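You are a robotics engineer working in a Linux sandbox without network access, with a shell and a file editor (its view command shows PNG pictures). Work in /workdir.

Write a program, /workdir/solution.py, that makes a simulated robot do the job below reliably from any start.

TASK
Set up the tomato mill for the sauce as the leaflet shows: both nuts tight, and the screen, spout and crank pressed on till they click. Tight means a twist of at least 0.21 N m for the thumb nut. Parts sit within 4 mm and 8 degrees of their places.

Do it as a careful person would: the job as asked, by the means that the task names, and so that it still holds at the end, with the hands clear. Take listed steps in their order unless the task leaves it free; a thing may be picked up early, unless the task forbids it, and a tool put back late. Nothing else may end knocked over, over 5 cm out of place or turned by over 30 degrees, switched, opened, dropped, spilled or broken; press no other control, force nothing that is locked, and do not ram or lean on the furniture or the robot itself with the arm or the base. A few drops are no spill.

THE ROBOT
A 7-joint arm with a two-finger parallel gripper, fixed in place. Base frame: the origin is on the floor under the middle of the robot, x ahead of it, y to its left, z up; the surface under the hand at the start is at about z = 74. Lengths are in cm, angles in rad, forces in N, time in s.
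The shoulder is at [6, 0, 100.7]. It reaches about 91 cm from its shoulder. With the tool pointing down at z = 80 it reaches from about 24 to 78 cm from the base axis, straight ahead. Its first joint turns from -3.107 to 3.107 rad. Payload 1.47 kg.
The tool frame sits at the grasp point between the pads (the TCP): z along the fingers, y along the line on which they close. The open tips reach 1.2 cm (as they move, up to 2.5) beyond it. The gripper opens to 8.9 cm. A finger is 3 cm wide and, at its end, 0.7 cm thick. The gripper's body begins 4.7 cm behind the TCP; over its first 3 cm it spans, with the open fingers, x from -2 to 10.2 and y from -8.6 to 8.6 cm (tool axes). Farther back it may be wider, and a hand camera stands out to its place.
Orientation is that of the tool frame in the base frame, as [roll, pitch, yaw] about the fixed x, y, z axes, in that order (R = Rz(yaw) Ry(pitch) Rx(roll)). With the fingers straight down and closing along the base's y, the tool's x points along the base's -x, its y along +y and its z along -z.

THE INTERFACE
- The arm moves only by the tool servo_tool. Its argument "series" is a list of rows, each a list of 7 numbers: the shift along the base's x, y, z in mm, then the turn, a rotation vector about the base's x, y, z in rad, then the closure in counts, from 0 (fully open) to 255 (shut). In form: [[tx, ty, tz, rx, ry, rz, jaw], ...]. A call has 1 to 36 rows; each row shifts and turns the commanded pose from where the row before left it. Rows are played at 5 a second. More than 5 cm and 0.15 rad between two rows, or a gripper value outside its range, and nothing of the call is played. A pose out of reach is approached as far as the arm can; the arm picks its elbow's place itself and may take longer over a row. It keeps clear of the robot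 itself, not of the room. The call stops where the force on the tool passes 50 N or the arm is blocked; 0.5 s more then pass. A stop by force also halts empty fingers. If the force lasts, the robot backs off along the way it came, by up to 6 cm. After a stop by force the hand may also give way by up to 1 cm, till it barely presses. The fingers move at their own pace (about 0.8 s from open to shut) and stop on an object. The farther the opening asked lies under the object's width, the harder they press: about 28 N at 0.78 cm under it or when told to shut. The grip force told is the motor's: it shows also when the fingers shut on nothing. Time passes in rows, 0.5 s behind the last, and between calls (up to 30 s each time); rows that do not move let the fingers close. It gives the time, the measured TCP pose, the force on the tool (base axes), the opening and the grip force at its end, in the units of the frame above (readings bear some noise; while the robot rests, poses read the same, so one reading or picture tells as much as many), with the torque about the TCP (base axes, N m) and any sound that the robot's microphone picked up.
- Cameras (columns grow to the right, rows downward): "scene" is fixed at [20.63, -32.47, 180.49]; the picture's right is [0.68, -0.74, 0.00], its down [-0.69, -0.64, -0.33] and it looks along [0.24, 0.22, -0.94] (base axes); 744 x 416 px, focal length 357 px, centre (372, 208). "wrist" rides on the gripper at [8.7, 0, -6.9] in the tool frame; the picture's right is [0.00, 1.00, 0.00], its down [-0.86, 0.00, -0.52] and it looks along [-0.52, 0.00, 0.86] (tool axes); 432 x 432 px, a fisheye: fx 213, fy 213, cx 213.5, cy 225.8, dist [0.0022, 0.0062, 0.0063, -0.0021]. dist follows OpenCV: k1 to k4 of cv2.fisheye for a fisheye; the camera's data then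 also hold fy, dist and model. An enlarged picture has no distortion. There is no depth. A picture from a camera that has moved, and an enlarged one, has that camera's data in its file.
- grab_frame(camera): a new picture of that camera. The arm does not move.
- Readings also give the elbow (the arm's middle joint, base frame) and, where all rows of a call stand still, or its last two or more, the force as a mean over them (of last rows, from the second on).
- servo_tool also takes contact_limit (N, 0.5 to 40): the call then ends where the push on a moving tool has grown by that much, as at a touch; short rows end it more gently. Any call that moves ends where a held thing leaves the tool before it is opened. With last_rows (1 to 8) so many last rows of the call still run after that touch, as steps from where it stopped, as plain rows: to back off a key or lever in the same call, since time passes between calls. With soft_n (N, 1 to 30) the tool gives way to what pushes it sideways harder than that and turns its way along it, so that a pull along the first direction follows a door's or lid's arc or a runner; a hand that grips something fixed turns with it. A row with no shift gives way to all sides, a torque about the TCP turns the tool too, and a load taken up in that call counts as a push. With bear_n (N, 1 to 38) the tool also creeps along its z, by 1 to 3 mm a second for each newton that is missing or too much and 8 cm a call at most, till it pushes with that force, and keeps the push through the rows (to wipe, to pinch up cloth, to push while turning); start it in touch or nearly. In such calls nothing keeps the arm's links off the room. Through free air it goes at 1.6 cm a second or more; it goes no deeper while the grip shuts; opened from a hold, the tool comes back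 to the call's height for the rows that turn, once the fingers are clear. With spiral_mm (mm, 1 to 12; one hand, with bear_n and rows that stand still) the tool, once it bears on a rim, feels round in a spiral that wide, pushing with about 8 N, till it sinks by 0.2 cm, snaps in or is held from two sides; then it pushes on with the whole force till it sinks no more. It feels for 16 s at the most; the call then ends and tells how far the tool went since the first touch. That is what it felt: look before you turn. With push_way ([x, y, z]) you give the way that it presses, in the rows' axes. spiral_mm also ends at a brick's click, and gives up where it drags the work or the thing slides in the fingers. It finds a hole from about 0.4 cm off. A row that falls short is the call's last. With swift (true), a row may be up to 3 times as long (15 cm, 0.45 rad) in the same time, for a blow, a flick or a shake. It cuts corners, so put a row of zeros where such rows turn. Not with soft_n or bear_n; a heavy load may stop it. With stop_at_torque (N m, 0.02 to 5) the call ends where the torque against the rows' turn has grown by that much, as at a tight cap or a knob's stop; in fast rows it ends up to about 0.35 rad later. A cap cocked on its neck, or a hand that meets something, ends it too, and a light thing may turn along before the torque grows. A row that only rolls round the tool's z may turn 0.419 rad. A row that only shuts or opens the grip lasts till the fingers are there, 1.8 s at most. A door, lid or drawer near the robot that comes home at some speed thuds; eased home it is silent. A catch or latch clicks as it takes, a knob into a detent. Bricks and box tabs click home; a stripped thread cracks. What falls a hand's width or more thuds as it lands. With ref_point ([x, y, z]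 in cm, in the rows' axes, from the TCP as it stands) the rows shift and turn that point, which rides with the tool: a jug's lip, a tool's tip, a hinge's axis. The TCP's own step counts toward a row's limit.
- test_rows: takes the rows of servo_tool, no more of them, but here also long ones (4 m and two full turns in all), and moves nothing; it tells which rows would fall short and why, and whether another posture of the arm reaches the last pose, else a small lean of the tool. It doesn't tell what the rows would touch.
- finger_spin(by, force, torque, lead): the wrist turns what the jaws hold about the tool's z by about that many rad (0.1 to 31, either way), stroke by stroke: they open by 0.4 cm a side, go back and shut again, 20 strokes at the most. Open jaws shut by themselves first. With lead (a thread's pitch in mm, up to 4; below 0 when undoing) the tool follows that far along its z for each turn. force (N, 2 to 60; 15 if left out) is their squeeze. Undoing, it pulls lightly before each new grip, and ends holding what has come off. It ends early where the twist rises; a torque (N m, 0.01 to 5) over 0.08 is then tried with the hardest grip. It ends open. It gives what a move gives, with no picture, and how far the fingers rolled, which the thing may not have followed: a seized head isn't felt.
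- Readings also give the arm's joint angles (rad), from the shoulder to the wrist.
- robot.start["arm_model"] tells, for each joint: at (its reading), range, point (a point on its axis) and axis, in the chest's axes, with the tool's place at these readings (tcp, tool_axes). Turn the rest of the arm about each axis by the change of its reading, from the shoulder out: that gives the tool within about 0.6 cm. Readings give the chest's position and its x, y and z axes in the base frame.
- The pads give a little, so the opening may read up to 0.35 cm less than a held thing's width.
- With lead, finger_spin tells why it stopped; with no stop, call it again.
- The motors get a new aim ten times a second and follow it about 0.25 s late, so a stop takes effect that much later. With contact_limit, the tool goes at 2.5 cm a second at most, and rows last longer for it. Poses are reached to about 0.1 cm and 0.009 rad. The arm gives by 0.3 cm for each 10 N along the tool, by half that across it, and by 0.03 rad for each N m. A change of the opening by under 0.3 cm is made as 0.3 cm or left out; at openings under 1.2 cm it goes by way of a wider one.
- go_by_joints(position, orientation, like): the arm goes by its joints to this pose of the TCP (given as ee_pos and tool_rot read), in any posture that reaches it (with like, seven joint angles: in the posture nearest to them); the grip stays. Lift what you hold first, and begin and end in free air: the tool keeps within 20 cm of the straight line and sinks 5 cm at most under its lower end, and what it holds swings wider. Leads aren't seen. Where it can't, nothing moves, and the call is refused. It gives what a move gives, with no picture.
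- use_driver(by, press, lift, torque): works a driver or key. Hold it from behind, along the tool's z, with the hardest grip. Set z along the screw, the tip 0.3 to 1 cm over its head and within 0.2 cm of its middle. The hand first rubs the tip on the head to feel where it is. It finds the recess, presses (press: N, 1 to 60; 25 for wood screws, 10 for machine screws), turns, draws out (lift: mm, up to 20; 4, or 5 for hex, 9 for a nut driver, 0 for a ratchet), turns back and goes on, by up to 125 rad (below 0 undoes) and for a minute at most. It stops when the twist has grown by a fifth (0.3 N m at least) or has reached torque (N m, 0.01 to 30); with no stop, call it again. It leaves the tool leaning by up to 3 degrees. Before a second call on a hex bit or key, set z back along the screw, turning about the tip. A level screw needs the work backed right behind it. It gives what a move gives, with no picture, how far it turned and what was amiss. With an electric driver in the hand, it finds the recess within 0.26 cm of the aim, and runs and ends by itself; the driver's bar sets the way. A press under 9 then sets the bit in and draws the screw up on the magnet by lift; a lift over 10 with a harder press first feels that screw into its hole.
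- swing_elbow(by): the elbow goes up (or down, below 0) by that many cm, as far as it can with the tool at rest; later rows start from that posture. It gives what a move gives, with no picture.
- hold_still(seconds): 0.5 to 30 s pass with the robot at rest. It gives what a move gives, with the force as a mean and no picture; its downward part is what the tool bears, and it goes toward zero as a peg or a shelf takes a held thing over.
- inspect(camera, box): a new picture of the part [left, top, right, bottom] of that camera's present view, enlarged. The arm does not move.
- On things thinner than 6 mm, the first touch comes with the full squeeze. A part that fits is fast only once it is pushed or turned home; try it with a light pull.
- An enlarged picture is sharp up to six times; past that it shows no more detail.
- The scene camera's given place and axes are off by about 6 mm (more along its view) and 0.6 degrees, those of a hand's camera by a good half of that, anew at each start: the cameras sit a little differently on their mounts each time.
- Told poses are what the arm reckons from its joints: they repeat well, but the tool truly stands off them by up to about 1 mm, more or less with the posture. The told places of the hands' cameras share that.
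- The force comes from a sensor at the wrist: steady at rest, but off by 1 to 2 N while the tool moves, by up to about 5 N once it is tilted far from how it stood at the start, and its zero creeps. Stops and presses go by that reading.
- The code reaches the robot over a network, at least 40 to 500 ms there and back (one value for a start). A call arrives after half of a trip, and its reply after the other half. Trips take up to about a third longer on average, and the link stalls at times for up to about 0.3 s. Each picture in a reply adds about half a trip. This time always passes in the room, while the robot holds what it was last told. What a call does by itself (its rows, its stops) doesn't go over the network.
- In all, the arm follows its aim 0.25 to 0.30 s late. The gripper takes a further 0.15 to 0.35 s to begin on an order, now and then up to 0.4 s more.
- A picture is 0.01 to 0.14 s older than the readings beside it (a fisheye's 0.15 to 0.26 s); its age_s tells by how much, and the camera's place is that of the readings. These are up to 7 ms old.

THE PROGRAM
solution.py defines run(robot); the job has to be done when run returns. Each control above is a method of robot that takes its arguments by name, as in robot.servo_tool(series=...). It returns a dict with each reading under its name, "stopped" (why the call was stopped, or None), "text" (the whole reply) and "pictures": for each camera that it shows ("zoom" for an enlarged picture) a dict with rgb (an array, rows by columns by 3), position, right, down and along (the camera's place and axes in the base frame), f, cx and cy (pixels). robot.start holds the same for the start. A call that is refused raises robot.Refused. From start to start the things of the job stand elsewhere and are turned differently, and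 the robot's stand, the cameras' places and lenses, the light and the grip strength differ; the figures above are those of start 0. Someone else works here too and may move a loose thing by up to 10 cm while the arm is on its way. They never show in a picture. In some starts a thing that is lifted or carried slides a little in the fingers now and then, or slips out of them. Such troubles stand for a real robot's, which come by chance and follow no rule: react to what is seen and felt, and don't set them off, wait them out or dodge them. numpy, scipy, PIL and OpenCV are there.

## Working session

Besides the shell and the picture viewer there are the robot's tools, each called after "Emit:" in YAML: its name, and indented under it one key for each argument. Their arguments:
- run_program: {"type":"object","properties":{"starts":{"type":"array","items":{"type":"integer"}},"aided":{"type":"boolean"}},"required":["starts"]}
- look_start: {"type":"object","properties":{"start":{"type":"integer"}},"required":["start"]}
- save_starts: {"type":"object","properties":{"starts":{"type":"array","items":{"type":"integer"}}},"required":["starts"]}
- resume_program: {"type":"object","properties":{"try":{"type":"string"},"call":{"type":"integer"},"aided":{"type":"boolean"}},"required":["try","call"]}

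Start 0 reads:
time_s: 0.0
ee_pos: [38.22, 20.79, 109.65]
tool_rot: [-3.141, 0.0, 3.141]
force: [0.0, 0.0, 0.0]
torque: [0.0, 0.0, 0.0]
gripper_width: 8.88
grasp_force: 0.0
joint angles: [0.988, -0.339, -0.339, 1.99, -0.112, 1.473, -2.463]
elbow: [4.69, -5.21, 130.0]
chest position: [0.01, -0.0, 100.7]
chest axes: [[1.0, 0.0, 0.0], [0.0, 1.0, 0.0], [0.0, 0.0, 1.0]]
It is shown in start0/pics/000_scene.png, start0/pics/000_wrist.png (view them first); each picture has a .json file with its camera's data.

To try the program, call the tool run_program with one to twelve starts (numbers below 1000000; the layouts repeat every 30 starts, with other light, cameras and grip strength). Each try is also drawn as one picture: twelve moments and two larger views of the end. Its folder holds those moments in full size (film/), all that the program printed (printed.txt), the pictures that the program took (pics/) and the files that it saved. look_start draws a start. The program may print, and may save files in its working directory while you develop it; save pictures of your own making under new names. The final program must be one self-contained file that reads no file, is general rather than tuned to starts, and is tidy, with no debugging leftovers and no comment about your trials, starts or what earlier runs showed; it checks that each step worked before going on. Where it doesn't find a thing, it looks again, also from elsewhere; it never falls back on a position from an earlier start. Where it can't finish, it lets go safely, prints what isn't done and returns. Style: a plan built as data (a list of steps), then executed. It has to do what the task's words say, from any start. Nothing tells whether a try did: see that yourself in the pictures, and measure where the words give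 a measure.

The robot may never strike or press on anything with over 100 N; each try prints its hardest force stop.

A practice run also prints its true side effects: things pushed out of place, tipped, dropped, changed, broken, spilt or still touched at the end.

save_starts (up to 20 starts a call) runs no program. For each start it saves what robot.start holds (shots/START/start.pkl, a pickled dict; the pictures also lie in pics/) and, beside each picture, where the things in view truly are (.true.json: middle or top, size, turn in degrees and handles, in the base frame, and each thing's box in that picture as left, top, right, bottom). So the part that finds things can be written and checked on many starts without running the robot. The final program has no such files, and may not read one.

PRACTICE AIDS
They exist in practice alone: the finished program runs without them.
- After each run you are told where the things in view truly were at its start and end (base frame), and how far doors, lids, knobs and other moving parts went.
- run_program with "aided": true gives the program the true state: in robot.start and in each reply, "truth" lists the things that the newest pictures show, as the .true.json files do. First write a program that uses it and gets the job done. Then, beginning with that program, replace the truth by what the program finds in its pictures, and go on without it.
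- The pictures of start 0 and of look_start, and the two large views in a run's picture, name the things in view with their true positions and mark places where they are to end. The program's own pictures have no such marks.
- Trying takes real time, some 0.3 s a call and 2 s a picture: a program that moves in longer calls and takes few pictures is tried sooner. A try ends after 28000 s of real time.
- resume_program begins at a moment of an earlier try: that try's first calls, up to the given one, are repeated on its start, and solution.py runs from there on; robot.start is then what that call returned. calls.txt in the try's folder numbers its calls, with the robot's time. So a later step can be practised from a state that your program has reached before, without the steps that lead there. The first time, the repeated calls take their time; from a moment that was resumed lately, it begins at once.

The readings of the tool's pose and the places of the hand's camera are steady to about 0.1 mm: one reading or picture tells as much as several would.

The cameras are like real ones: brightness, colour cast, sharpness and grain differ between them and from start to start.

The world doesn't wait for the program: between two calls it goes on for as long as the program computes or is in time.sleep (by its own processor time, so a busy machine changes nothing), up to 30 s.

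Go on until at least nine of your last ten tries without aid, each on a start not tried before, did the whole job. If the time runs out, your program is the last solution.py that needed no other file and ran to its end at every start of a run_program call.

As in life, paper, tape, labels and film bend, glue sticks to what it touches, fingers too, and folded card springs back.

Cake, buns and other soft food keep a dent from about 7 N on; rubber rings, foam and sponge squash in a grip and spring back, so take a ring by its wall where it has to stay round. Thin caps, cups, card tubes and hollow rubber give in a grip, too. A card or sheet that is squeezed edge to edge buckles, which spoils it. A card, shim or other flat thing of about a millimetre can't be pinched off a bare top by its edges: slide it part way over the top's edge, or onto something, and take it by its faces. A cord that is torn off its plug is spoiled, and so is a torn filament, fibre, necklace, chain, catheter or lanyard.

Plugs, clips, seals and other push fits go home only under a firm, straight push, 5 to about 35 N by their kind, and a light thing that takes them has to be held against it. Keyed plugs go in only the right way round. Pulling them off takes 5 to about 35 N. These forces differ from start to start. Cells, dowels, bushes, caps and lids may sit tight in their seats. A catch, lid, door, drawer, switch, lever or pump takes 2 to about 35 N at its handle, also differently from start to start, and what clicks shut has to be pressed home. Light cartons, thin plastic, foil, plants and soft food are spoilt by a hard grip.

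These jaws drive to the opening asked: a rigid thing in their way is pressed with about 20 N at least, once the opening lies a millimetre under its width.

```bash
cd /workdir; ls -laR . | head -50; cat start0/pics/*.json; nproc; free -g; python3 -c "import cv2, scipy, numpy; print(cv2.__version__, scipy.__version__, numpy.__version__)"; pip list 2>/dev/null
```

```text
.:
total 16
drwxr-xr-x  4 agent agent 4096 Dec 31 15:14 .
drwxr-xr-x 22 root  root  4096 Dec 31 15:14 ..
drwxr-xr-x  2 agent agent 4096 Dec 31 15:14 pics
drwxr-xr-x  3 agent agent 4096 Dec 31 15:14 start0

./pics:
total 8
drwxr-xr-x 2 agent agent 4096 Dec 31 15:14 .
drwxr-xr-x 4 agent agent 4096 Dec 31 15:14 ..

./start0:
total 12
drwxr-xr-x 3 agent agent 4096 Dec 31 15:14 .
drwxr-xr-x 4 agent agent 4096 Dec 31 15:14 ..
drwxr-xr-x 2 agent agent 4096 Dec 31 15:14 pics

./start0/pics:
total 752
drwxr-xr-x 2 agent agent   4096 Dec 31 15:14 .
drwxr-xr-x 3 agent agent   4096 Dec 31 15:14 ..
-rw-r--r-- 1 agent agent    196 Jan  1  1970 000_scene.json
-rw-r--r-- 1 agent agent 471893 Jan  1  1970 000_scene.png
-rw-r--r-- 1 agent agent    271 Jan  1  1970 000_wrist.json
-rw-r--r-- 1 agent agent 277687 Jan  1  1970 000_wrist.png
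{"position": [20.63, -32.47, 180.49], "right": [0.678, -0.7351, 0.0], "down": [-0.6935, -0.6397, -0.3315], "along": [0.2436, 0.2247, -0.9435], "f": 357.2, "cx": 372.0, "cy": 208.0, "age_s": 0.106}{"position": [29.54, 20.89, 116.52], "right": [-0.0009, 1.0, -0.0006], "down": [0.8564, 0.0011, 0.5163], "along": [0.5163, -0.0001, -0.8564], "f": 213.0, "cx": 213.5, "cy": 225.8, "fy": 213.0, "dist": [0.0022, 0.0062, 0.0063, -0.0021], "model": "fisheye", "age_s": 0.237}2
               total        used        free      shared  buff/cache   available
Mem:               3           0           3           0           0           3
Swap:              0           0           0
4.12.0 1.16.1 2.3.5
```

View /workdir/start0/pics/000_scene.png

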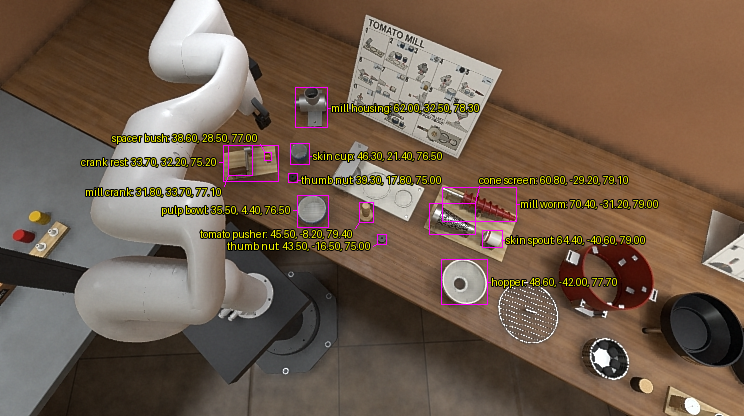

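View /workdir/start0/pics/000_wrist.png

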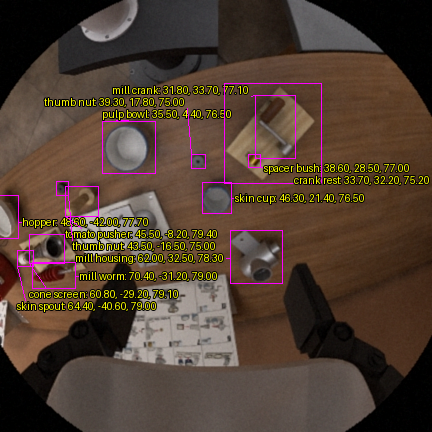

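Emit:
save_starts:
  starts: [0,1,2,3,4,5,6,7,8,9,10,11,12,13,14,15,16,17,18,19]

```text
shots/0: start.pkl, pics/000_scene.true.json, pics/000_wrist.true.json
shots/1: start.pkl, pics/000_scene.true.json, pics/000_wrist.true.json
shots/2: start.pkl, pics/000_scene.true.json, pics/000_wrist.true.json
shots/3: start.pkl, pics/000_scene.true.json, pics/000_wrist.true.json
shots/4: start.pkl, pics/000_scene.true.json, pics/000_wrist.true.json
shots/5: start.pkl, pics/000_scene.true.json, pics/000_wrist.true.json
shots/6: start.pkl, pics/000_scene.true.json, pics/000_wrist.true.json
shots/7: start.pkl, pics/000_scene.true.json, pics/000_wrist.true.json
shots/8: start.pkl, pics/000_scene.true.json, pics/000_wrist.true.json
shots/9: start.pkl, pics/000_scene.true.json, pics/000_wrist.true.json
shots/10: start.pkl, pics/000_scene.true.json, pics/000_wrist.true.json
shots/11: start.pkl, pics/000_scene.true.json, pics/000_wrist.true.json
shots/12: start.pkl, pics/000_scene.true.json, pics/000_wrist.true.json
shots/13: start.pkl, pics/000_scene.true.json, pics/000_wrist.true.json
shots/14: start.pkl, pics/000_scene.true.json, pics/000_wrist.true.json
shots/15: start.pkl, pics/000_scene.true.json, pics/000_wrist.true.json
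shots/16: start.pkl, pics/000_scene.true.json, pics/000_wrist.true.json
shots/17: start.pkl, pics/000_scene.true.json, pics/000_wrist.true.json
shots/18: start.pkl, pics/000_scene.true.json, pics/000_wrist.true.json
shots/19: start.pkl, pics/000_scene.true.json, pics/000_wrist.true.json
```

```bash
cd /workdir; ls -R shots | head -30; cat shots/0/pics/*.true.json
```

```text
shots:
0
1
10
11
12
13
14
15
16
17
18
19
2
3
4
5
6
7
8
9

shots/0:
pics
start.pkl

shots/0/pics:
000_scene.json
000_scene.png
000_scene.true.json
{"time_s": 0.0, "things": [{"name": "mill housing", "centre": [62.0, 32.5, 78.3], "size": [8.7, 14.8, 10.2], "yaw": -45.0, "tilt": 90, "foot_top_z": [74.0, 82.7], "box": [295, 87, 327, 127]}, {"name": "mill worm", "centre": [70.4, -31.2, 79.0], "size": [4.7, 4.7, 23.0], "yaw": -20.0, "tilt": 90, "foot_top_z": [76.7, 81.3], "box": [442, 187, 516, 221]}, {"name": "spacer bush", "centre": [38.6, 28.5, 77.0], "size": [2.1, 2.2, 1.5], "yaw": -49.0, "tilt": 90, "foot_top_z": [75.9, 78.0], "box": [264, 152, 271, 160]}, {"name": "hopper", "centre": [48.6, -42.0, 77.7], "size": [11.8, 11.8, 7.4], "yaw": -75.0, "tilt": 0, "foot_top_z": [74.0, 81.4], "box": [441, 259, 487, 304]}, {"name": "tomato pusher", "centre": [45.5, -8.2, 79.4], "size": [4.2, 4.2, 10.8], "yaw": -68.0, "tilt": 0, "foot_top_z": [74.0, 84.8], "box": [359, 202, 373, 222]}, {"name": "pulp bowl", "centre": [35.5, 4.4, 76.5], "size": [9.0, 8.8, 5.0], "yaw": 66.0, "tilt": 0, "foot_top_z": [74.0, 79.0], "box": [297, 195, 328, 227]}, {"name": "skin cup", "centre": [46.3, 21.4, 76.5], "size": [5.6, 5.5, 5.0], "yaw": -98.0, "tilt": 0, "foot_top_z": [74.0, 79.0], "box": [290, 143, 309, 164]}, {"name": "thumb nut", "centre": [43.5, -16.5, 75.0], "size": [2.8, 2.8, 2.0], "yaw": -101.0, "tilt": 0, "foot_top_z":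 [74.0, 76.0], "box": [377, 234, 386, 244]}, {"name": "thumb nut", "centre": [39.3, 17.8, 75.0], "size": [2.8, 2.8, 2.0], "yaw": 63.0, "tilt": 0, "foot_top_z": [74.0, 76.0], "box": [288, 173, 297, 182]}, {"name": "cone screen", "centre": [60.8, -29.2, 79.1], "size": [6.6, 6.6, 12.4], "yaw": 81.0, "tilt": 91, "foot_top_z": [75.7, 82.4], "box": [429, 203, 475, 234]}, {"name": "skin spout", "centre": [64.4, -40.6, 79.0], "size": [3.5, 3.5, 4.2], "yaw": 96.0, "tilt": 90, "foot_top_z": [77.3, 80.7], "box": [482, 230, 502, 247]}, {"name": "mill crank", "centre": [31.8, 33.7, 77.1], "size": [9.3, 2.4, 7.6], "yaw": 53.0, "tilt": 90, "foot_top_z": [75.8, 78.3], "box": [228, 145, 252, 175]}, {"name": "crank rest", "centre": [33.7, 32.2, 75.2], "size": [17.0, 10.0, 2.4], "yaw": -37.0, "tilt": 0, "foot_top_z": [74.0, 76.4], "box": [223, 145, 278, 181]}]}{"time_s": 0.0, "things": [{"name": "mill housing", "centre": [62.0, 32.5, 78.3], "size": [8.7, 14.8, 10.2], "yaw": -45.0, "tilt": 90, "foot_top_z": [74.0, 82.7], "box": [230, 230, 282, 283]}, {"name": "mill worm", "centre": [70.4, -31.2, 79.0], "size": [4.7, 4.7, 23.0], "yaw": -20.0, "tilt": 90, "foot_top_z": [76.7, 81.3], "box": [32, 262, 75, 288]}, {"name": "spacer bush", "centre": [38.6, 28.5, 77.0], "size": [2.1, 2.2, 1.5], "yaw": -49.0, "tilt": 90, "foot_top_z": [75.9, 78.0], "box": [248, 154, 260, 167]}, {"name": "hopper", "centre": [48.6, -42.0, 77.7], "size": [11.8, 11.8, 7.4], "yaw": -75.0, "tilt": 0, "foot_top_z": [74.0, 81.4], "box": [-14, 195, 18, 238]}, {"name": "tomato pusher", "centre": [45.5, -8.2, 79.4], "size": [4.2, 4.2, 10.8], "yaw": -68.0, "tilt": 0, "foot_top_z": [74.0, 84.8], "box": [65, 186, 98, 216]}, {"name": "pulp bowl", "centre": [35.5, 4.4, 76.5], "size": [9.0, 8.8, 5.0], "yaw": 66.0, "tilt": 0, "foot_top_z":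 [74.0, 79.0], "box": [102, 121, 155, 173]}, {"name": "skin cup", "centre": [46.3, 21.4, 76.5], "size": [5.6, 5.5, 5.0], "yaw": -98.0, "tilt": 0, "foot_top_z": [74.0, 79.0], "box": [202, 182, 231, 213]}, {"name": "thumb nut", "centre": [43.5, -16.5, 75.0], "size": [2.8, 2.8, 2.0], "yaw": -101.0, "tilt": 0, "foot_top_z": [74.0, 76.0], "box": [56, 181, 68, 195]}, {"name": "thumb nut", "centre": [39.3, 17.8, 75.0], "size": [2.8, 2.8, 2.0], "yaw": 63.0, "tilt": 0, "foot_top_z": [74.0, 76.0], "box": [191, 154, 205, 168]}, {"name": "cone screen", "centre": [60.8, -29.2, 79.1], "size": [6.6, 6.6, 12.4], "yaw": 81.0, "tilt": 91, "foot_top_z": [75.7, 82.4], "box": [29, 234, 64, 263]}, {"name": "skin spout", "centre": [64.4, -40.6, 79.0], "size": [3.5, 3.5, 4.2], "yaw": 96.0, "tilt": 90, "foot_top_z": [77.3, 80.7], "box": [17, 250, 33, 266]}, {"name": "mill crank", "centre": [31.8, 33.7, 77.1], "size": [9.3, 2.4, 7.6], "yaw": 53.0, "tilt": 90, "foot_top_z": [75.8, 78.3], "box": [255, 95, 295, 158]}, {"name": "crank rest", "centre": [33.7, 32.2, 75.2], "size": [17.0, 10.0, 2.4], "yaw": -37.0, "tilt": 0, "foot_top_z": [74.0, 76.4], "box": [224, 83, 321, 183]}]}
```

Emit:
save_starts:
  starts: [20,21,22,23,24,25,26,27,28,29]

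```text
shots/20: start.pkl, pics/000_scene.true.json, pics/000_wrist.true.json
shots/21: start.pkl, pics/000_scene.true.json, pics/000_wrist.true.json
shots/22: start.pkl, pics/000_scene.true.json, pics/000_wrist.true.json
shots/23: start.pkl, pics/000_scene.true.json, pics/000_wrist.true.json
shots/24: start.pkl, pics/000_scene.true.json, pics/000_wrist.true.json
shots/25: start.pkl, pics/000_scene.true.json, pics/000_wrist.true.json
shots/26: start.pkl, pics/000_scene.true.json, pics/000_wrist.true.json
shots/27: start.pkl, pics/000_scene.true.json, pics/000_wrist.true.json
shots/28: start.pkl, pics/000_scene.true.json, pics/000_wrist.true.json
shots/29: start.pkl, pics/000_scene.true.json, pics/000_wrist.true.json
```

```bash
cd /workdir; python3 -c "
import pickle
d=pickle.load(open('shots/0/start.pkl','rb'))
for k,v in d.items():
    if k=='pictures':
        for c,p in v.items(): print(c,{a:(b.shape if a=='rgb' else b) for a,b in p.items()})
    else: print(k,':',v)
"
python3 -c "
import cv2,numpy as np
ims=[cv2.imread(f'/workdir/shots/{i}/pics/000_scene.png') for i in range(12)]
print([i.shape for i in ims])
cv2.imwrite('/tmp/m0.png',np.vstack([np.hstack(ims[i:i+2]) for i in range(0,6,2)]))
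cv2.imwrite('/tmp/m1.png',np.vstack([np.hstack(ims[i:i+2]) for i in range(6,12,2)]))
"
```

```text
stopped : None
text : time_s: 0.0
ee_pos: [38.22, 20.79, 109.65]
tool_rot: [-3.141, 0.0, 3.141]
force: [0.0, 0.0, 0.0]
torque: [0.0, 0.0, 0.0]
gripper_width: 8.88
grasp_force: 0.0
joint angles: [0.988, -0.339, -0.339, 1.99, -0.112, 1.473, -2.463]
elbow: [4.69, -5.21, 130.0]
chest position: [0.01, -0.0, 100.7]
chest axes: [[1.0, 0.0, 0.0], [0.0, 1.0, 0.0], [0.0, 0.0, 1.0]]
time_s : 0.0
ee_pos : [38.22, 20.79, 109.65]
tool_rot : [-3.141, 0.0, 3.141]
force : [0.0, 0.0, 0.0]
torque : [0.0, 0.0, 0.0]
gripper_width : 8.88
grasp_force : 0.0
joint angles : [0.988, -0.339, -0.339, 1.99, -0.112, 1.473, -2.463]
elbow : [4.69, -5.21, 130.0]
chest position : [0.01, -0.0, 100.7]
chest axes : [[1.0, 0.0, 0.0], [0.0, 1.0, 0.0], [0.0, 0.0, 1.0]]
scene {'position': array([ 20.63, -32.47, 180.49]), 'right': array([ 0.678 , -0.7351,  0.    ]), 'down': array([-0.6935, -0.6397, -0.3315]), 'along': array([ 0.2436,  0.2247, -0.9435]), 'f': 357.2, 'cx': 372.0, 'cy': 208.0, 'age_s': 0.106, 'rgb': (416, 744, 3)}
wrist {'position': array([ 29.54,  20.89, 116.52]), 'right': array([-9.e-04,  1.e+00, -6.e-04]), 'down': array([0.8564, 0.0011, 0.5163]), 'along': array([ 5.163e-01, -1.000e-04, -8.564e-01]), 'f': 213.0, 'cx': 213.5, 'cy': 225.8, 'fy': 213.0, 'dist': array([ 0.0022,  0.0062,  0.0063, -0.0021]), 'model': 'fisheye', 'age_s': 0.237, 'rgb': (432, 432, 3)}
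arm_model : {'at': [0.98821, -0.33859, -0.3379, 1.9895, -0.111, 1.47376, -2.46266], 'range': [[-3.05433, 3.05433], [-2.02458, 2.05949], [-3.05433, 3.05433], [-0.05236, 3.15905], [-3.05433, 3.05433], [-1.65806, 3.10669], [-3.05433, 3.05433]], 'point': [[6.0, 0.0, 0.0], [6.0, 0.0, 0.0], [0.64, -8.13, 27.64], [4.67, -5.18, 29.28], [32.32, 16.03, 33.62], [32.32, 16.03, 33.62], [38.23, 20.8, 23.92]], 'axis': [[0.0, 0.0, 1.0], [-0.835, 0.5502, 0.0], [-0.1828, -0.2774, 0.9432], [-0.6158, 0.7802, 0.1101], [0.7745, 0.625, -0.0972], [-0.628, 0.7782, -0.0002], [-0.0001, -0.0004, -1.0]], 'slides': [False, False, False, False, False, False, False], 'tcp': [38.23, 20.79, 8.94], 'tool_axes': [[-1.0, -0.0001, 0.0001], [-0.0001, 1.0, -0.0004], [-0.0001, -0.0004, -1.0]]}
[(416, 744, 3), (416, 744, 3), (416, 744, 3), (416, 744, 3), (416, 744, 3), (416, 744, 3), (416, 744, 3), (416, 744, 3), (416, 744, 3), (416, 744, 3), (416, 744, 3), (416, 744, 3)]
```

View /tmp/m0.png

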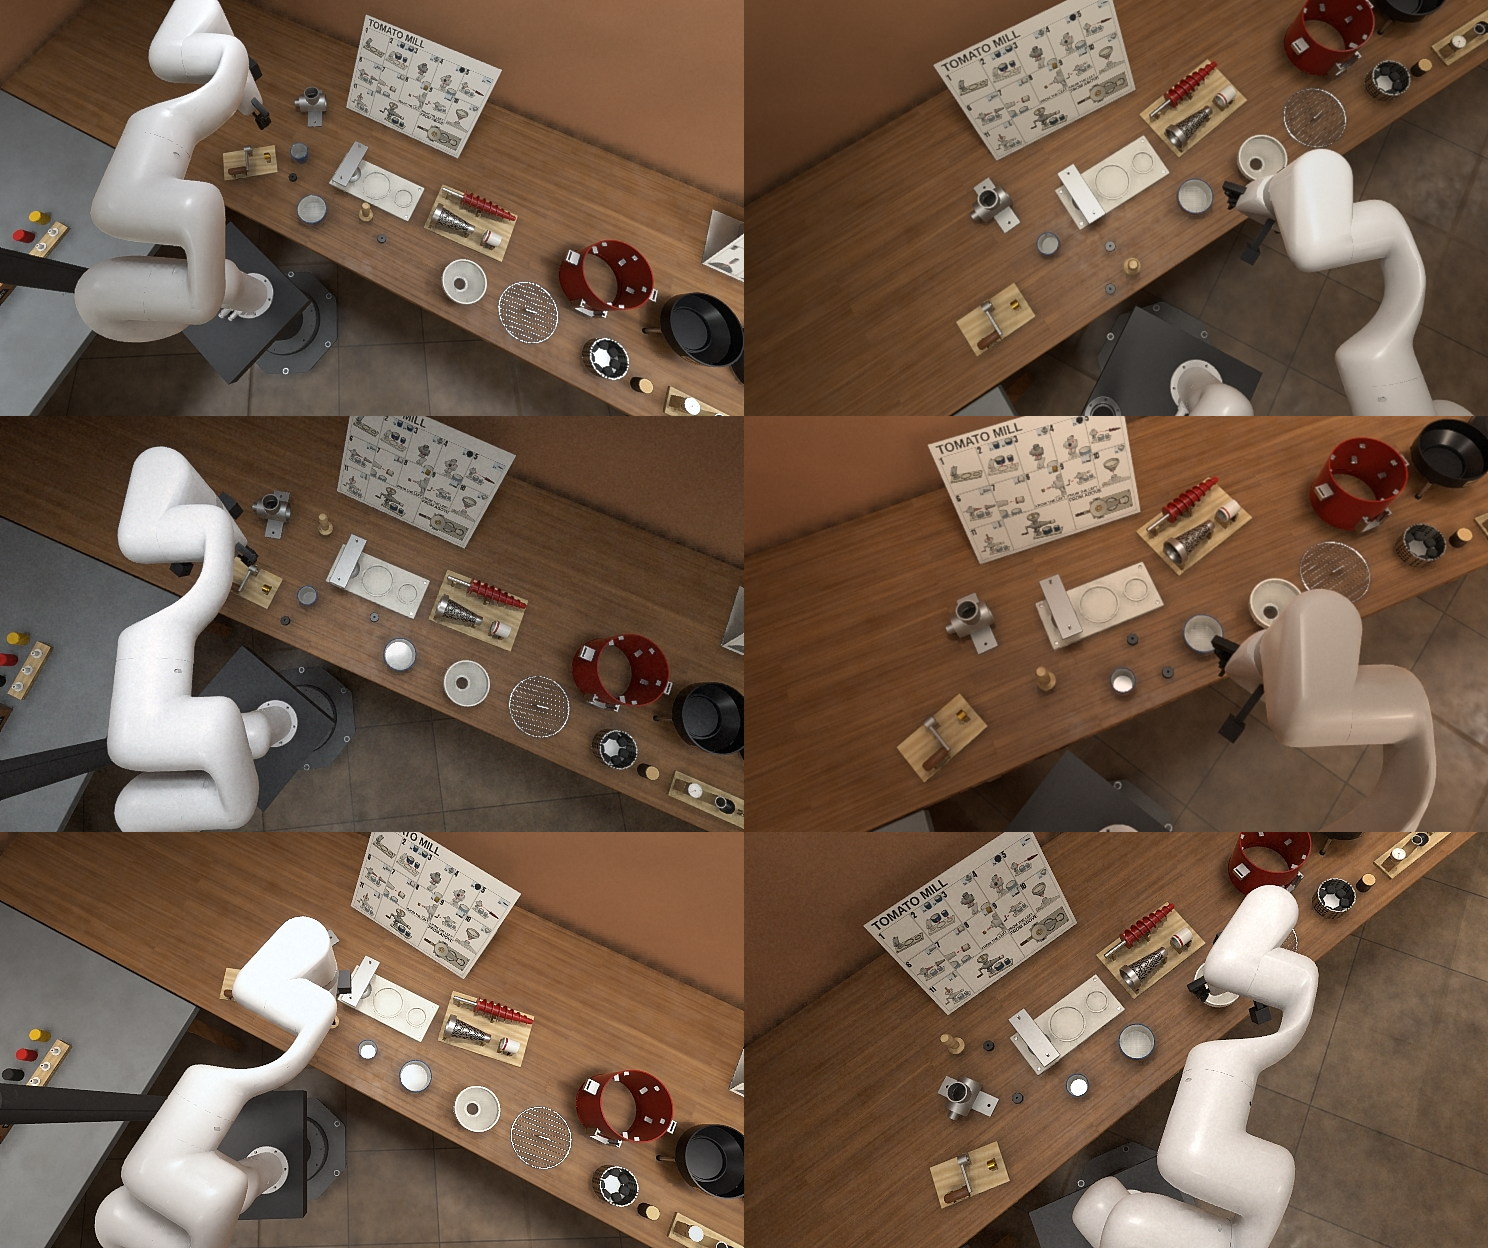

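View /tmp/m1.png

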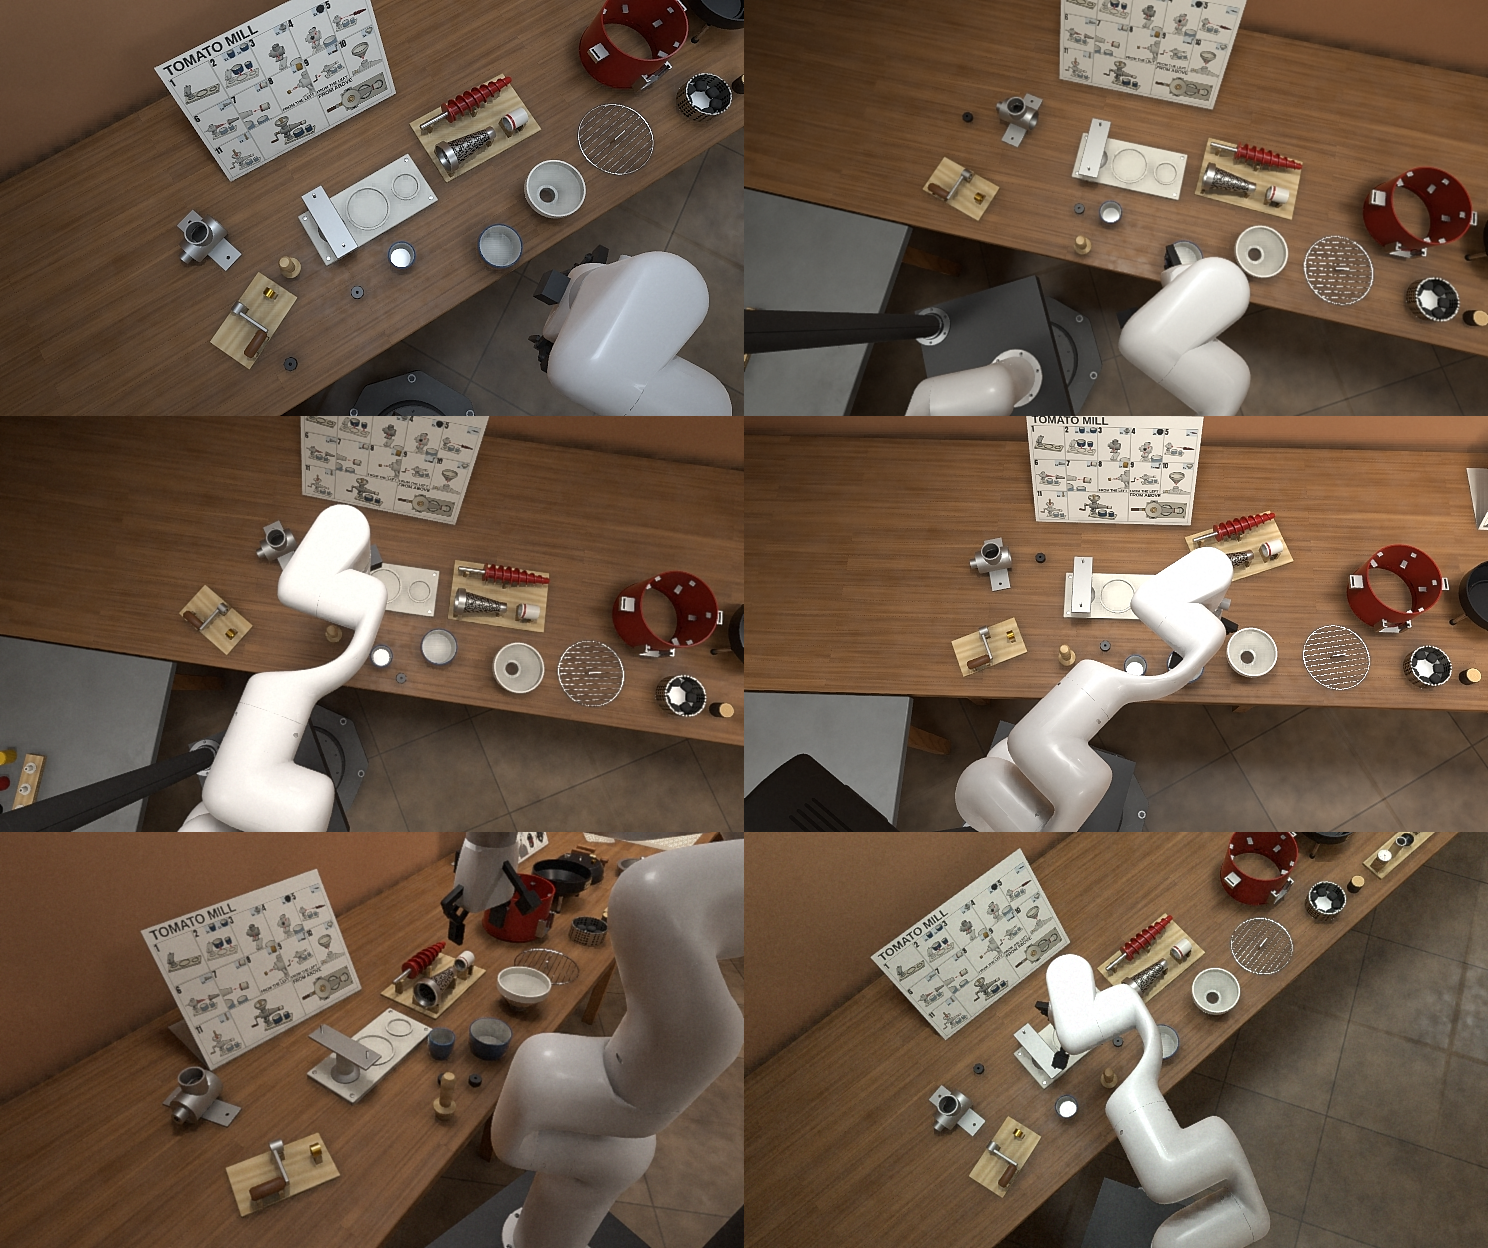

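```bash
cd /workdir; python3 -c "
import json,pickle
for i in range(30):
    t=json.load(open(f'shots/{i}/pics/000_scene.true.json'))['things']
    d=pickle.load(open(f'shots/{i}/start.pkl','rb'))
    print(i,d['ee_pos'],d['chest position'],d['pictures']['scene']['position'], len(t))
    if i<3:
      for x in t: print('    ',x['name'],x['centre'],x['size'],x['yaw'],x['tilt'],x['foot_top_z'])
"
```

```text
0 [38.22, 20.79, 109.65] [0.01, -0.0, 100.7] [ 20.63 -32.47 180.49] 13
     mill housing [62.0, 32.5, 78.3] [8.7, 14.8, 10.2] -45.0 90 [74.0, 82.7]
     mill worm [70.4, -31.2, 79.0] [4.7, 4.7, 23.0] -20.0 90 [76.7, 81.3]
     spacer bush [38.6, 28.5, 77.0] [2.1, 2.2, 1.5] -49.0 90 [75.9, 78.0]
     hopper [48.6, -42.0, 77.7] [11.8, 11.8, 7.4] -75.0 0 [74.0, 81.4]
     tomato pusher [45.5, -8.2, 79.4] [4.2, 4.2, 10.8] -68.0 0 [74.0, 84.8]
     pulp bowl [35.5, 4.4, 76.5] [9.0, 8.8, 5.0] 66.0 0 [74.0, 79.0]
     skin cup [46.3, 21.4, 76.5] [5.6, 5.5, 5.0] -98.0 0 [74.0, 79.0]
     thumb nut [43.5, -16.5, 75.0] [2.8, 2.8, 2.0] -101.0 0 [74.0, 76.0]
     thumb nut [39.3, 17.8, 75.0] [2.8, 2.8, 2.0] 63.0 0 [74.0, 76.0]
     cone screen [60.8, -29.2, 79.1] [6.6, 6.6, 12.4] 81.0 91 [75.7, 82.4]
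     skin spout [64.4, -40.6, 79.0] [3.5, 3.5, 4.2] 96.0 90 [77.3, 80.7]
     mill crank [31.8, 33.7, 77.1] [9.3, 2.4, 7.6] 53.0 90 [75.8, 78.3]
     crank rest [33.7, 32.2, 75.2] [17.0, 10.0, 2.4] -37.0 0 [74.0, 76.4]
1 [41.97, 10.94, 106.63] [-0.0, -0.01, 100.7] [ 17.15  27.51 188.47] 12
     mill housing [21.6, 65.8, 78.3] [8.7, 14.8, 10.2] -26.0 90 [74.0, 82.7]
     mill worm [71.5, 35.9, 79.0] [4.7, 4.7, 23.0] 30.0 90 [76.7, 81.3]
     spacer bush [3.0, 48.1, 77.0] [2.1, 2.2, 1.5] -41.0 90 [75.9, 78.0]
     hopper [63.0, 10.2, 77.7] [11.8, 11.8, 7.4] -14.0 0 [74.0, 81.4]
     tomato pusher [24.5, 27.0, 79.4] [4.2, 4.2, 10.8] 10.0 0 [74.0, 84.8]
     pulp bowl [47.2, 20.8, 76.5] [9.0, 8.8, 5.0] -31.0 0 [74.0, 79.0]
     skin cup [19.8, 47.9, 76.5] [5.6, 5.5, 5.0] -6.0 0 [74.0, 79.0]
     thumb nut [17.1, 29.2, 75.0] [2.8, 2.8, 2.0] 177.0 0 [74.0, 76.0]
     thumb nut [26.5, 34.2, 75.0] [2.8, 2.8, 2.0] 100.0 0 [74.0, 76.0]
     cone screen [63.9, 29.9, 79.1] [6.6, 6.6, 12.4] 131.0 91 [75.7, 82.4]
     skin spout [75.0, 25.3, 79.0] [3.5, 3.5, 4.2] 146.0 90 [77.3, 80.7]
     mill crank [-4.5, 52.2, 77.1] [9.3, 2.4, 7.6] 62.0 90 [75.8, 78.3]
2 [35.25, 25.05, 110.57] [-0.01, 0.01, 100.7] [ 31.53 -14.02 185.82] 13
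     mill housing [51.8, 40.6, 78.3] [8.7, 14.8, 10.2] -60.0 90 [74.0, 82.7]
     mill worm [71.2, -22.7, 79.0] [4.7, 4.7, 23.0] -20.0 90 [76.7, 81.3]
     spacer bush [33.1, 26.2, 77.0] [2.1, 2.2, 1.5] -89.0 90 [75.9, 78.0]
     hopper [47.3, -33.3, 77.7] [11.8, 11.8, 7.4] -67.0 0 [74.0, 81.4]
     tomato pusher [57.6, 24.8, 79.4] [4.2, 4.2, 10.8] -46.0 0 [74.0, 84.8]
     pulp bowl [42.4, -14.9, 76.5] [9.0, 8.8, 5.0] -82.0 0 [74.0, 79.0]
     skin cup [38.9, 15.4, 76.5] [5.6, 5.5, 5.0] -167.0 0 [74.0, 79.0]
     thumb nut [46.3, -2.7, 75.0] [2.8, 2.8, 2.0] -150.0 0 [74.0, 76.0]
     thumb nut [29.6, 16.4, 75.0] [2.8, 2.8, 2.0] 72.0 0 [74.0, 76.0]
     cone screen [61.6, -20.7, 79.1] [6.6, 6.6, 12.4] 81.0 91 [75.7, 82.4]
     skin spout [65.2, -32.1, 79.0] [3.5, 3.5, 4.2] 96.0 90 [77.3, 80.7]
     mill crank [31.1, 34.6, 77.1] [9.3, 2.4, 7.6] 14.0 90 [75.8, 78.3]
     crank rest [31.6, 32.3, 75.2] [17.0, 10.0, 2.4] -76.0 0 [74.0, 76.4]
3 [39.16, -0.05, 111.92] [-0.0, 0.01, 100.72] [ 13.96   5.64 185.76] 12
4 [28.04, 37.42, 110.86] [-0.01, -0.01, 100.69] [ 37.2   14.2  186.67] 12
5 [41.39, -33.72, 106.42] [0.0, -0.01, 100.67] [ 20.52  -3.45 187.41] 14
6 [7.46, -38.85, 112.95] [0.0, -0.0, 100.69] [ 26.91 -23.53 185.12] 12
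7 [43.24, 5.31, 110.36] [-0.0, -0.0, 100.69] [ 32.3    5.66 187.73] 12
8 [37.79, 37.73, 106.83] [0.0, 0.0, 100.7] [ 34.77  17.13 189.29] 13
9 [40.12, -14.35, 111.98] [-0.01, -0.01, 100.7] [  6.03 -11.72 214.86] 12
10 [44.1, -17.39, 105.1] [0.01, 0.0, 100.7] [ -7.1   41.92 146.95] 13
11 [40.81, 34.45, 106.61] [0.0, -0.02, 100.7] [ 10.03  16.64 215.84] 13
12 [39.02, 24.83, 106.46] [0.01, 0.0, 100.68] [ 1.1900e+01 -1.4000e-01  2.1307e+02] 12
13 [38.25, 25.69, 111.53] [-0.01, -0.01, 100.7] [ 24.98 -29.78 216.49] 13
14 [20.54, 36.5, 105.12] [-0.01, 0.0, 100.7] [ 25.03  22.95 186.8 ] 13
15 [37.3, 11.9, 109.81] [-0.0, -0.02, 100.7] [ 29.49  11.14 188.66] 12
16 [43.54, -15.69, 105.77] [-0.0, 0.02, 100.69] [ 18.32  -9.84 188.05] 13
17 [39.19, 0.38, 107.31] [0.01, 0.02, 100.7] [  6.34  38.17 179.28] 12
18 [47.48, 24.44, 113.34] [-0.01, 0.01, 100.69] [ 29.33 -14.69 185.52] 12
19 [11.46, 40.2, 110.34] [0.0, -0.0, 100.7] [ 16.61  33.63 187.26] 13
20 [22.11, 33.16, 103.12] [-0.01, 0.01, 100.71] [ 23.66  24.91 185.82] 13
21 [37.54, -11.28, 107.43] [0.01, -0.01, 100.68] [ 35.47  -7.67 186.22] 12
22 [39.98, 18.53, 110.42] [-0.0, -0.01, 100.69] [ 11.9    4.89 220.23] 13
23 [37.44, 27.14, 111.14] [0.02, 0.02, 100.69] [ 28.2  -10.83 214.46] 12
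24 [42.17, 20.1, 113.26] [0.01, -0.01, 100.71] [ 14.74 -20.24 214.9 ] 12
25 [17.33, 48.48, 108.63] [-0.01, -0.01, 100.69] [ 49.59  -0.23 181.46] 13
26 [39.11, 1.89, 113.38] [-0.01, 0.0, 100.7] [ 18.45  -6.28 218.73] 12
27 [15.78, 41.29, 110.9] [0.01, 0.01, 100.69] [ 47.09  -2.2  185.59] 13
28 [37.08, 12.69, 107.52] [-0.01, -0.01, 100.69] [ 26.93  20.2  182.9 ] 12
29 [39.88, 23.44, 106.63] [0.01, -0.01, 100.7] [ 21.5  -58.31 215.24] 13
```

```bash
cd /workdir; cat > solution.py <<'E'
import numpy as np, cv2
def run(robot):
    for i,b in enumerate([[140,30,370,240],[140,60,260,160],[230,30,350,130],[160,130,280,240],[250,100,370,200],[290,160,450,280],[150,220,260,310],[210,290,350,390],[370,90,500,190],[410,110,570,300]]):
        r=robot.inspect(camera="scene",box=b)
        print(r['text'], r['pictures'].keys(), {k:(v.shape if k=='rgb' else v) for k,v in r['pictures']['zoom'].items()})
E
```

```text
(no output)
```

Emit:
run_program:
  starts: [10]
  aided: true

```text
start 10: the program ran to its end; ended at 5 s after 10 calls; force stops 0; side effects: none; picture: runs/003_start10/film.png
truly, at the start (base frame, cm): mill housing middle [61.8, 32.5, 78.3], turned -58.0 degrees; mill worm middle [71.5, -30.1, 79.0], turned -21.0 degrees; spacer bush middle [39.3, 19.9, 77.0], turned -112.0 degrees; hopper middle [48.6, -42.0, 77.7], turned -75.0 degrees; tomato pusher middle [33.9, -4.7, 79.4], turned -130.0 degrees; pulp bowl middle [42.4, -25.2, 76.5], turned 138.0 degrees; skin cup middle [47.2, -15.6, 76.5], turned 135.0 degrees; thumb nut middle [39.9, -10.2, 75.0], turned 99.0 degrees; thumb nut middle [36.2, -15.2, 75.0], turned 43.0 degrees; cone screen middle [62.0, -28.0, 79.1], turned 80.0 degrees; skin spout middle [65.4, -39.4,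 79.0], turned 95.0 degrees; mill crank middle [40.7, 28.4, 77.1], turned -9.0 degrees; drying rack middle [67.3, -31.9, 76.3], turned -73.0 degrees
truly, at the end (base frame, cm): mill housing middle [61.8, 32.5, 78.3], turned -58.0 degrees; mill worm middle [71.5, -30.1, 79.0], turned -21.0 degrees; spacer bush middle [39.3, 19.9, 77.0], turned -112.0 degrees; hopper middle [48.6, -42.0, 77.7], turned -75.0 degrees; tomato pusher middle [33.9, -4.7, 79.4], turned -130.0 degrees; pulp bowl middle [42.4, -25.2, 76.5], turned 138.0 degrees; skin cup middle [47.2, -15.6, 76.5], turned 135.0 degrees; thumb nut middle [39.9, -10.2, 75.0], turned 99.0 degrees; thumb nut middle [36.2, -15.2, 75.0], turned 43.0 degrees; cone screen middle [62.0, -28.0, 79.1], turned 80.0 degrees; skin spout middle [65.4, -39.4, 79.0], turned 95.0 degrees; mill crank middle [40.7, 28.4, 77.1], turned -9.0 degrees; drying rack middle [67.3, -31.9, 76.3], turned -73.0 degrees
 -7.1 ,  41.92, 146.95]), 'right': array([-0.5765, -0.8171,  0.    ]), 'down': array([-0.5395,  0.3806, -0.7511]), 'along': array([ 0.6137, -0.433 , -0.6602]), 'f': 2061.7, 'cx': 713.1, 'cy': 740.5, 'age_s': 0.035, 'rgb': (416, 744, 3)}
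3.78 times; it has an f, cx and cy of its own dict_keys(['zoom']) {'position': array([ -7.1 ,  41.92, 146.95]), 'right': array([-0.5765, -0.8171,  0.    ]), 'down': array([-0.5395,  0.3806, -0.7511]), 'along': array([ 0.6137, -0.433 , -0.6602]), 'f': 1874.3, 'cx': 946.8, 'cy': 295.0, 'age_s': 0.066, 'rgb': (416, 744, 3)}
4.16 times; it has an f, cx and cy of its own dict_keys(['zoom']) {'position': array([ -7.1 ,  41.92, 146.95]), 'right': array([-0.5765, -0.8171,  0.    ]), 'down': array([-0.5395,  0.3806, -0.7511]), 'along': array([ 0.6137, -0.433 , -0.6602]), 'f': 2061.7, 'cx': 629.9, 'cy': 449.3, 'age_s': 0.077, 'rgb': (416, 744, 3)}
3.47 times; it has an f, cx and cy of its own dict_keys(['zoom']) {'position': array([ -7.1 ,  41.92, 146.95]), 'right': array([-0.5765, -0.8171,  0.    ]), 'down': array([-0.5395,  0.3806, -0.7511]), 'along': array([ 0.6137, -0.433 , -0.6602]), 'f': 1718.1, 'cx': 378.9, 'cy': 166.4, 'age_s': 0.031, 'rgb': (416, 744, 3)}
4.62 times; it has an f, cx and cy of its own dict_keys(['zoom']) {'position': array([ -7.1 ,  41.92, 146.95]), 'right': array([-0.5765, -0.8171,  0.    ]), 'down': array([-0.5395,  0.3806, -0.7511]), 'along': array([ 0.6137, -0.433 , -0.6602]), 'f': 2290.8, 'cx': 1143.9, 'cy': -55.5, 'age_s': 0.035, 'rgb': (416, 744, 3)}
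4.16 times; it has an f, cx and cy of its own dict_keys(['zoom']) {'position': array([ -7.1 ,  41.92, 146.95]), 'right': array([-0.5765, -0.8171,  0.    ]), 'down': array([-0.5395,  0.3806, -0.7511]), 'along': array([ 0.6137, -0.433 , -0.6602]), 'f': 2061.7, 'cx': 754.7, 'cy': -341.1, 'age_s': 0.076, 'rgb': (416, 744, 3)}
4.16 times; it has an f, cx and cy of its own dict_keys(['zoom']) {'position': array([ -7.1 ,  41.92, 146.95]), 'right': array([-0.5765, -0.8171,  0.    ]), 'down': array([-0.5395,  0.3806, -0.7511]), 'along': array([ 0.6137, -0.433 , -0.6602]), 'f': 2061.7, 'cx': 109.9, 'cy': 490.9, 'age_s': 0.097, 'rgb': (416, 744, 3)}
2.19 times; it has an f, cx and cy of its own dict_keys(['zoom']) {'position': array([ -7.1 ,  41.92, 146.95]), 'right': array([-0.5765, -0.8171,  0.    ]), 'down': array([-0.5395,  0.3806, -0.7511]), 'along': array([ 0.6137, -0.433 , -0.6602]), 'f': 1085.1, 'cx': 113.6, 'cy': 214.6, 'age_s': 0.031, 'rgb': (416, 744, 3)}
```

```bash
cd /workdir; ls -R runs/003_start10; cat runs/003_start10/calls.txt; python3 -c "
import cv2,numpy as np,glob
f=sorted(glob.glob('runs/003_start10/pics/*zoom*.png'))
ims=[cv2.imread(x) for x in f]
cv2.imwrite('/tmp/m0.png',np.vstack([np.hstack(ims[i:i+2]) for i in range(1,5,2)]))
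cv2.imwrite('/tmp/m1.png',np.vstack([np.hstack(ims[i:i+2]) for i in range(5,9,2)]))
"; grep -h -o '"name": "[a-z ]*"' shots/*/pics/*.true.json | sort | uniq -c
```

```text
runs/003_start10:
calls.txt
film
film.png
pics
printed.txt
solution.py

runs/003_start10/film:
00_0s.png
01_0s.png
02_0s.png
03_0s.png
04_0s.png
05_0s.png
06_5s.png
07_5s.png
08_5s.png
09_5s.png
10_5s.png
11_5s.png

runs/003_start10/pics:
000_scene.json
000_scene.png
000_wrist.json
000_wrist.png
001_zoom.json
001_zoom.png
002_zoom.json
002_zoom.png
003_zoom.json
003_zoom.png
004_zoom.json
004_zoom.png
005_zoom.json
005_zoom.png
006_zoom.json
006_zoom.png
007_zoom.json
007_zoom.png
008_zoom.json
008_zoom.png
009_zoom.json
009_zoom.png
010_zoom.json
010_zoom.png
1 0.2 s inspect
2 0.7 s inspect
3 1.2 s inspect
4 1.8 s inspect
5 2.2 s inspect
6 2.7 s inspect
7 3.3 s inspect
8 3.8 s inspect
9 4.3 s inspect
10 4.7 s inspect
     60 "name": "cone screen"
      2 "name": "cooking grate"
     22 "name": "crank rest"
      6 "name": "drying rack"
     60 "name": "hopper"
      2 "name": "leaflet"
     60 "name": "mill crank"
     60 "name": "mill housing"
     60 "name": "mill worm"
     60 "name": "pulp bowl"
     60 "name": "skin cup"
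     60 "name": "skin spout"
     60 "name": "spacer bush"
    120 "name": "thumb nut"
     60 "name": "tomato pusher"
```

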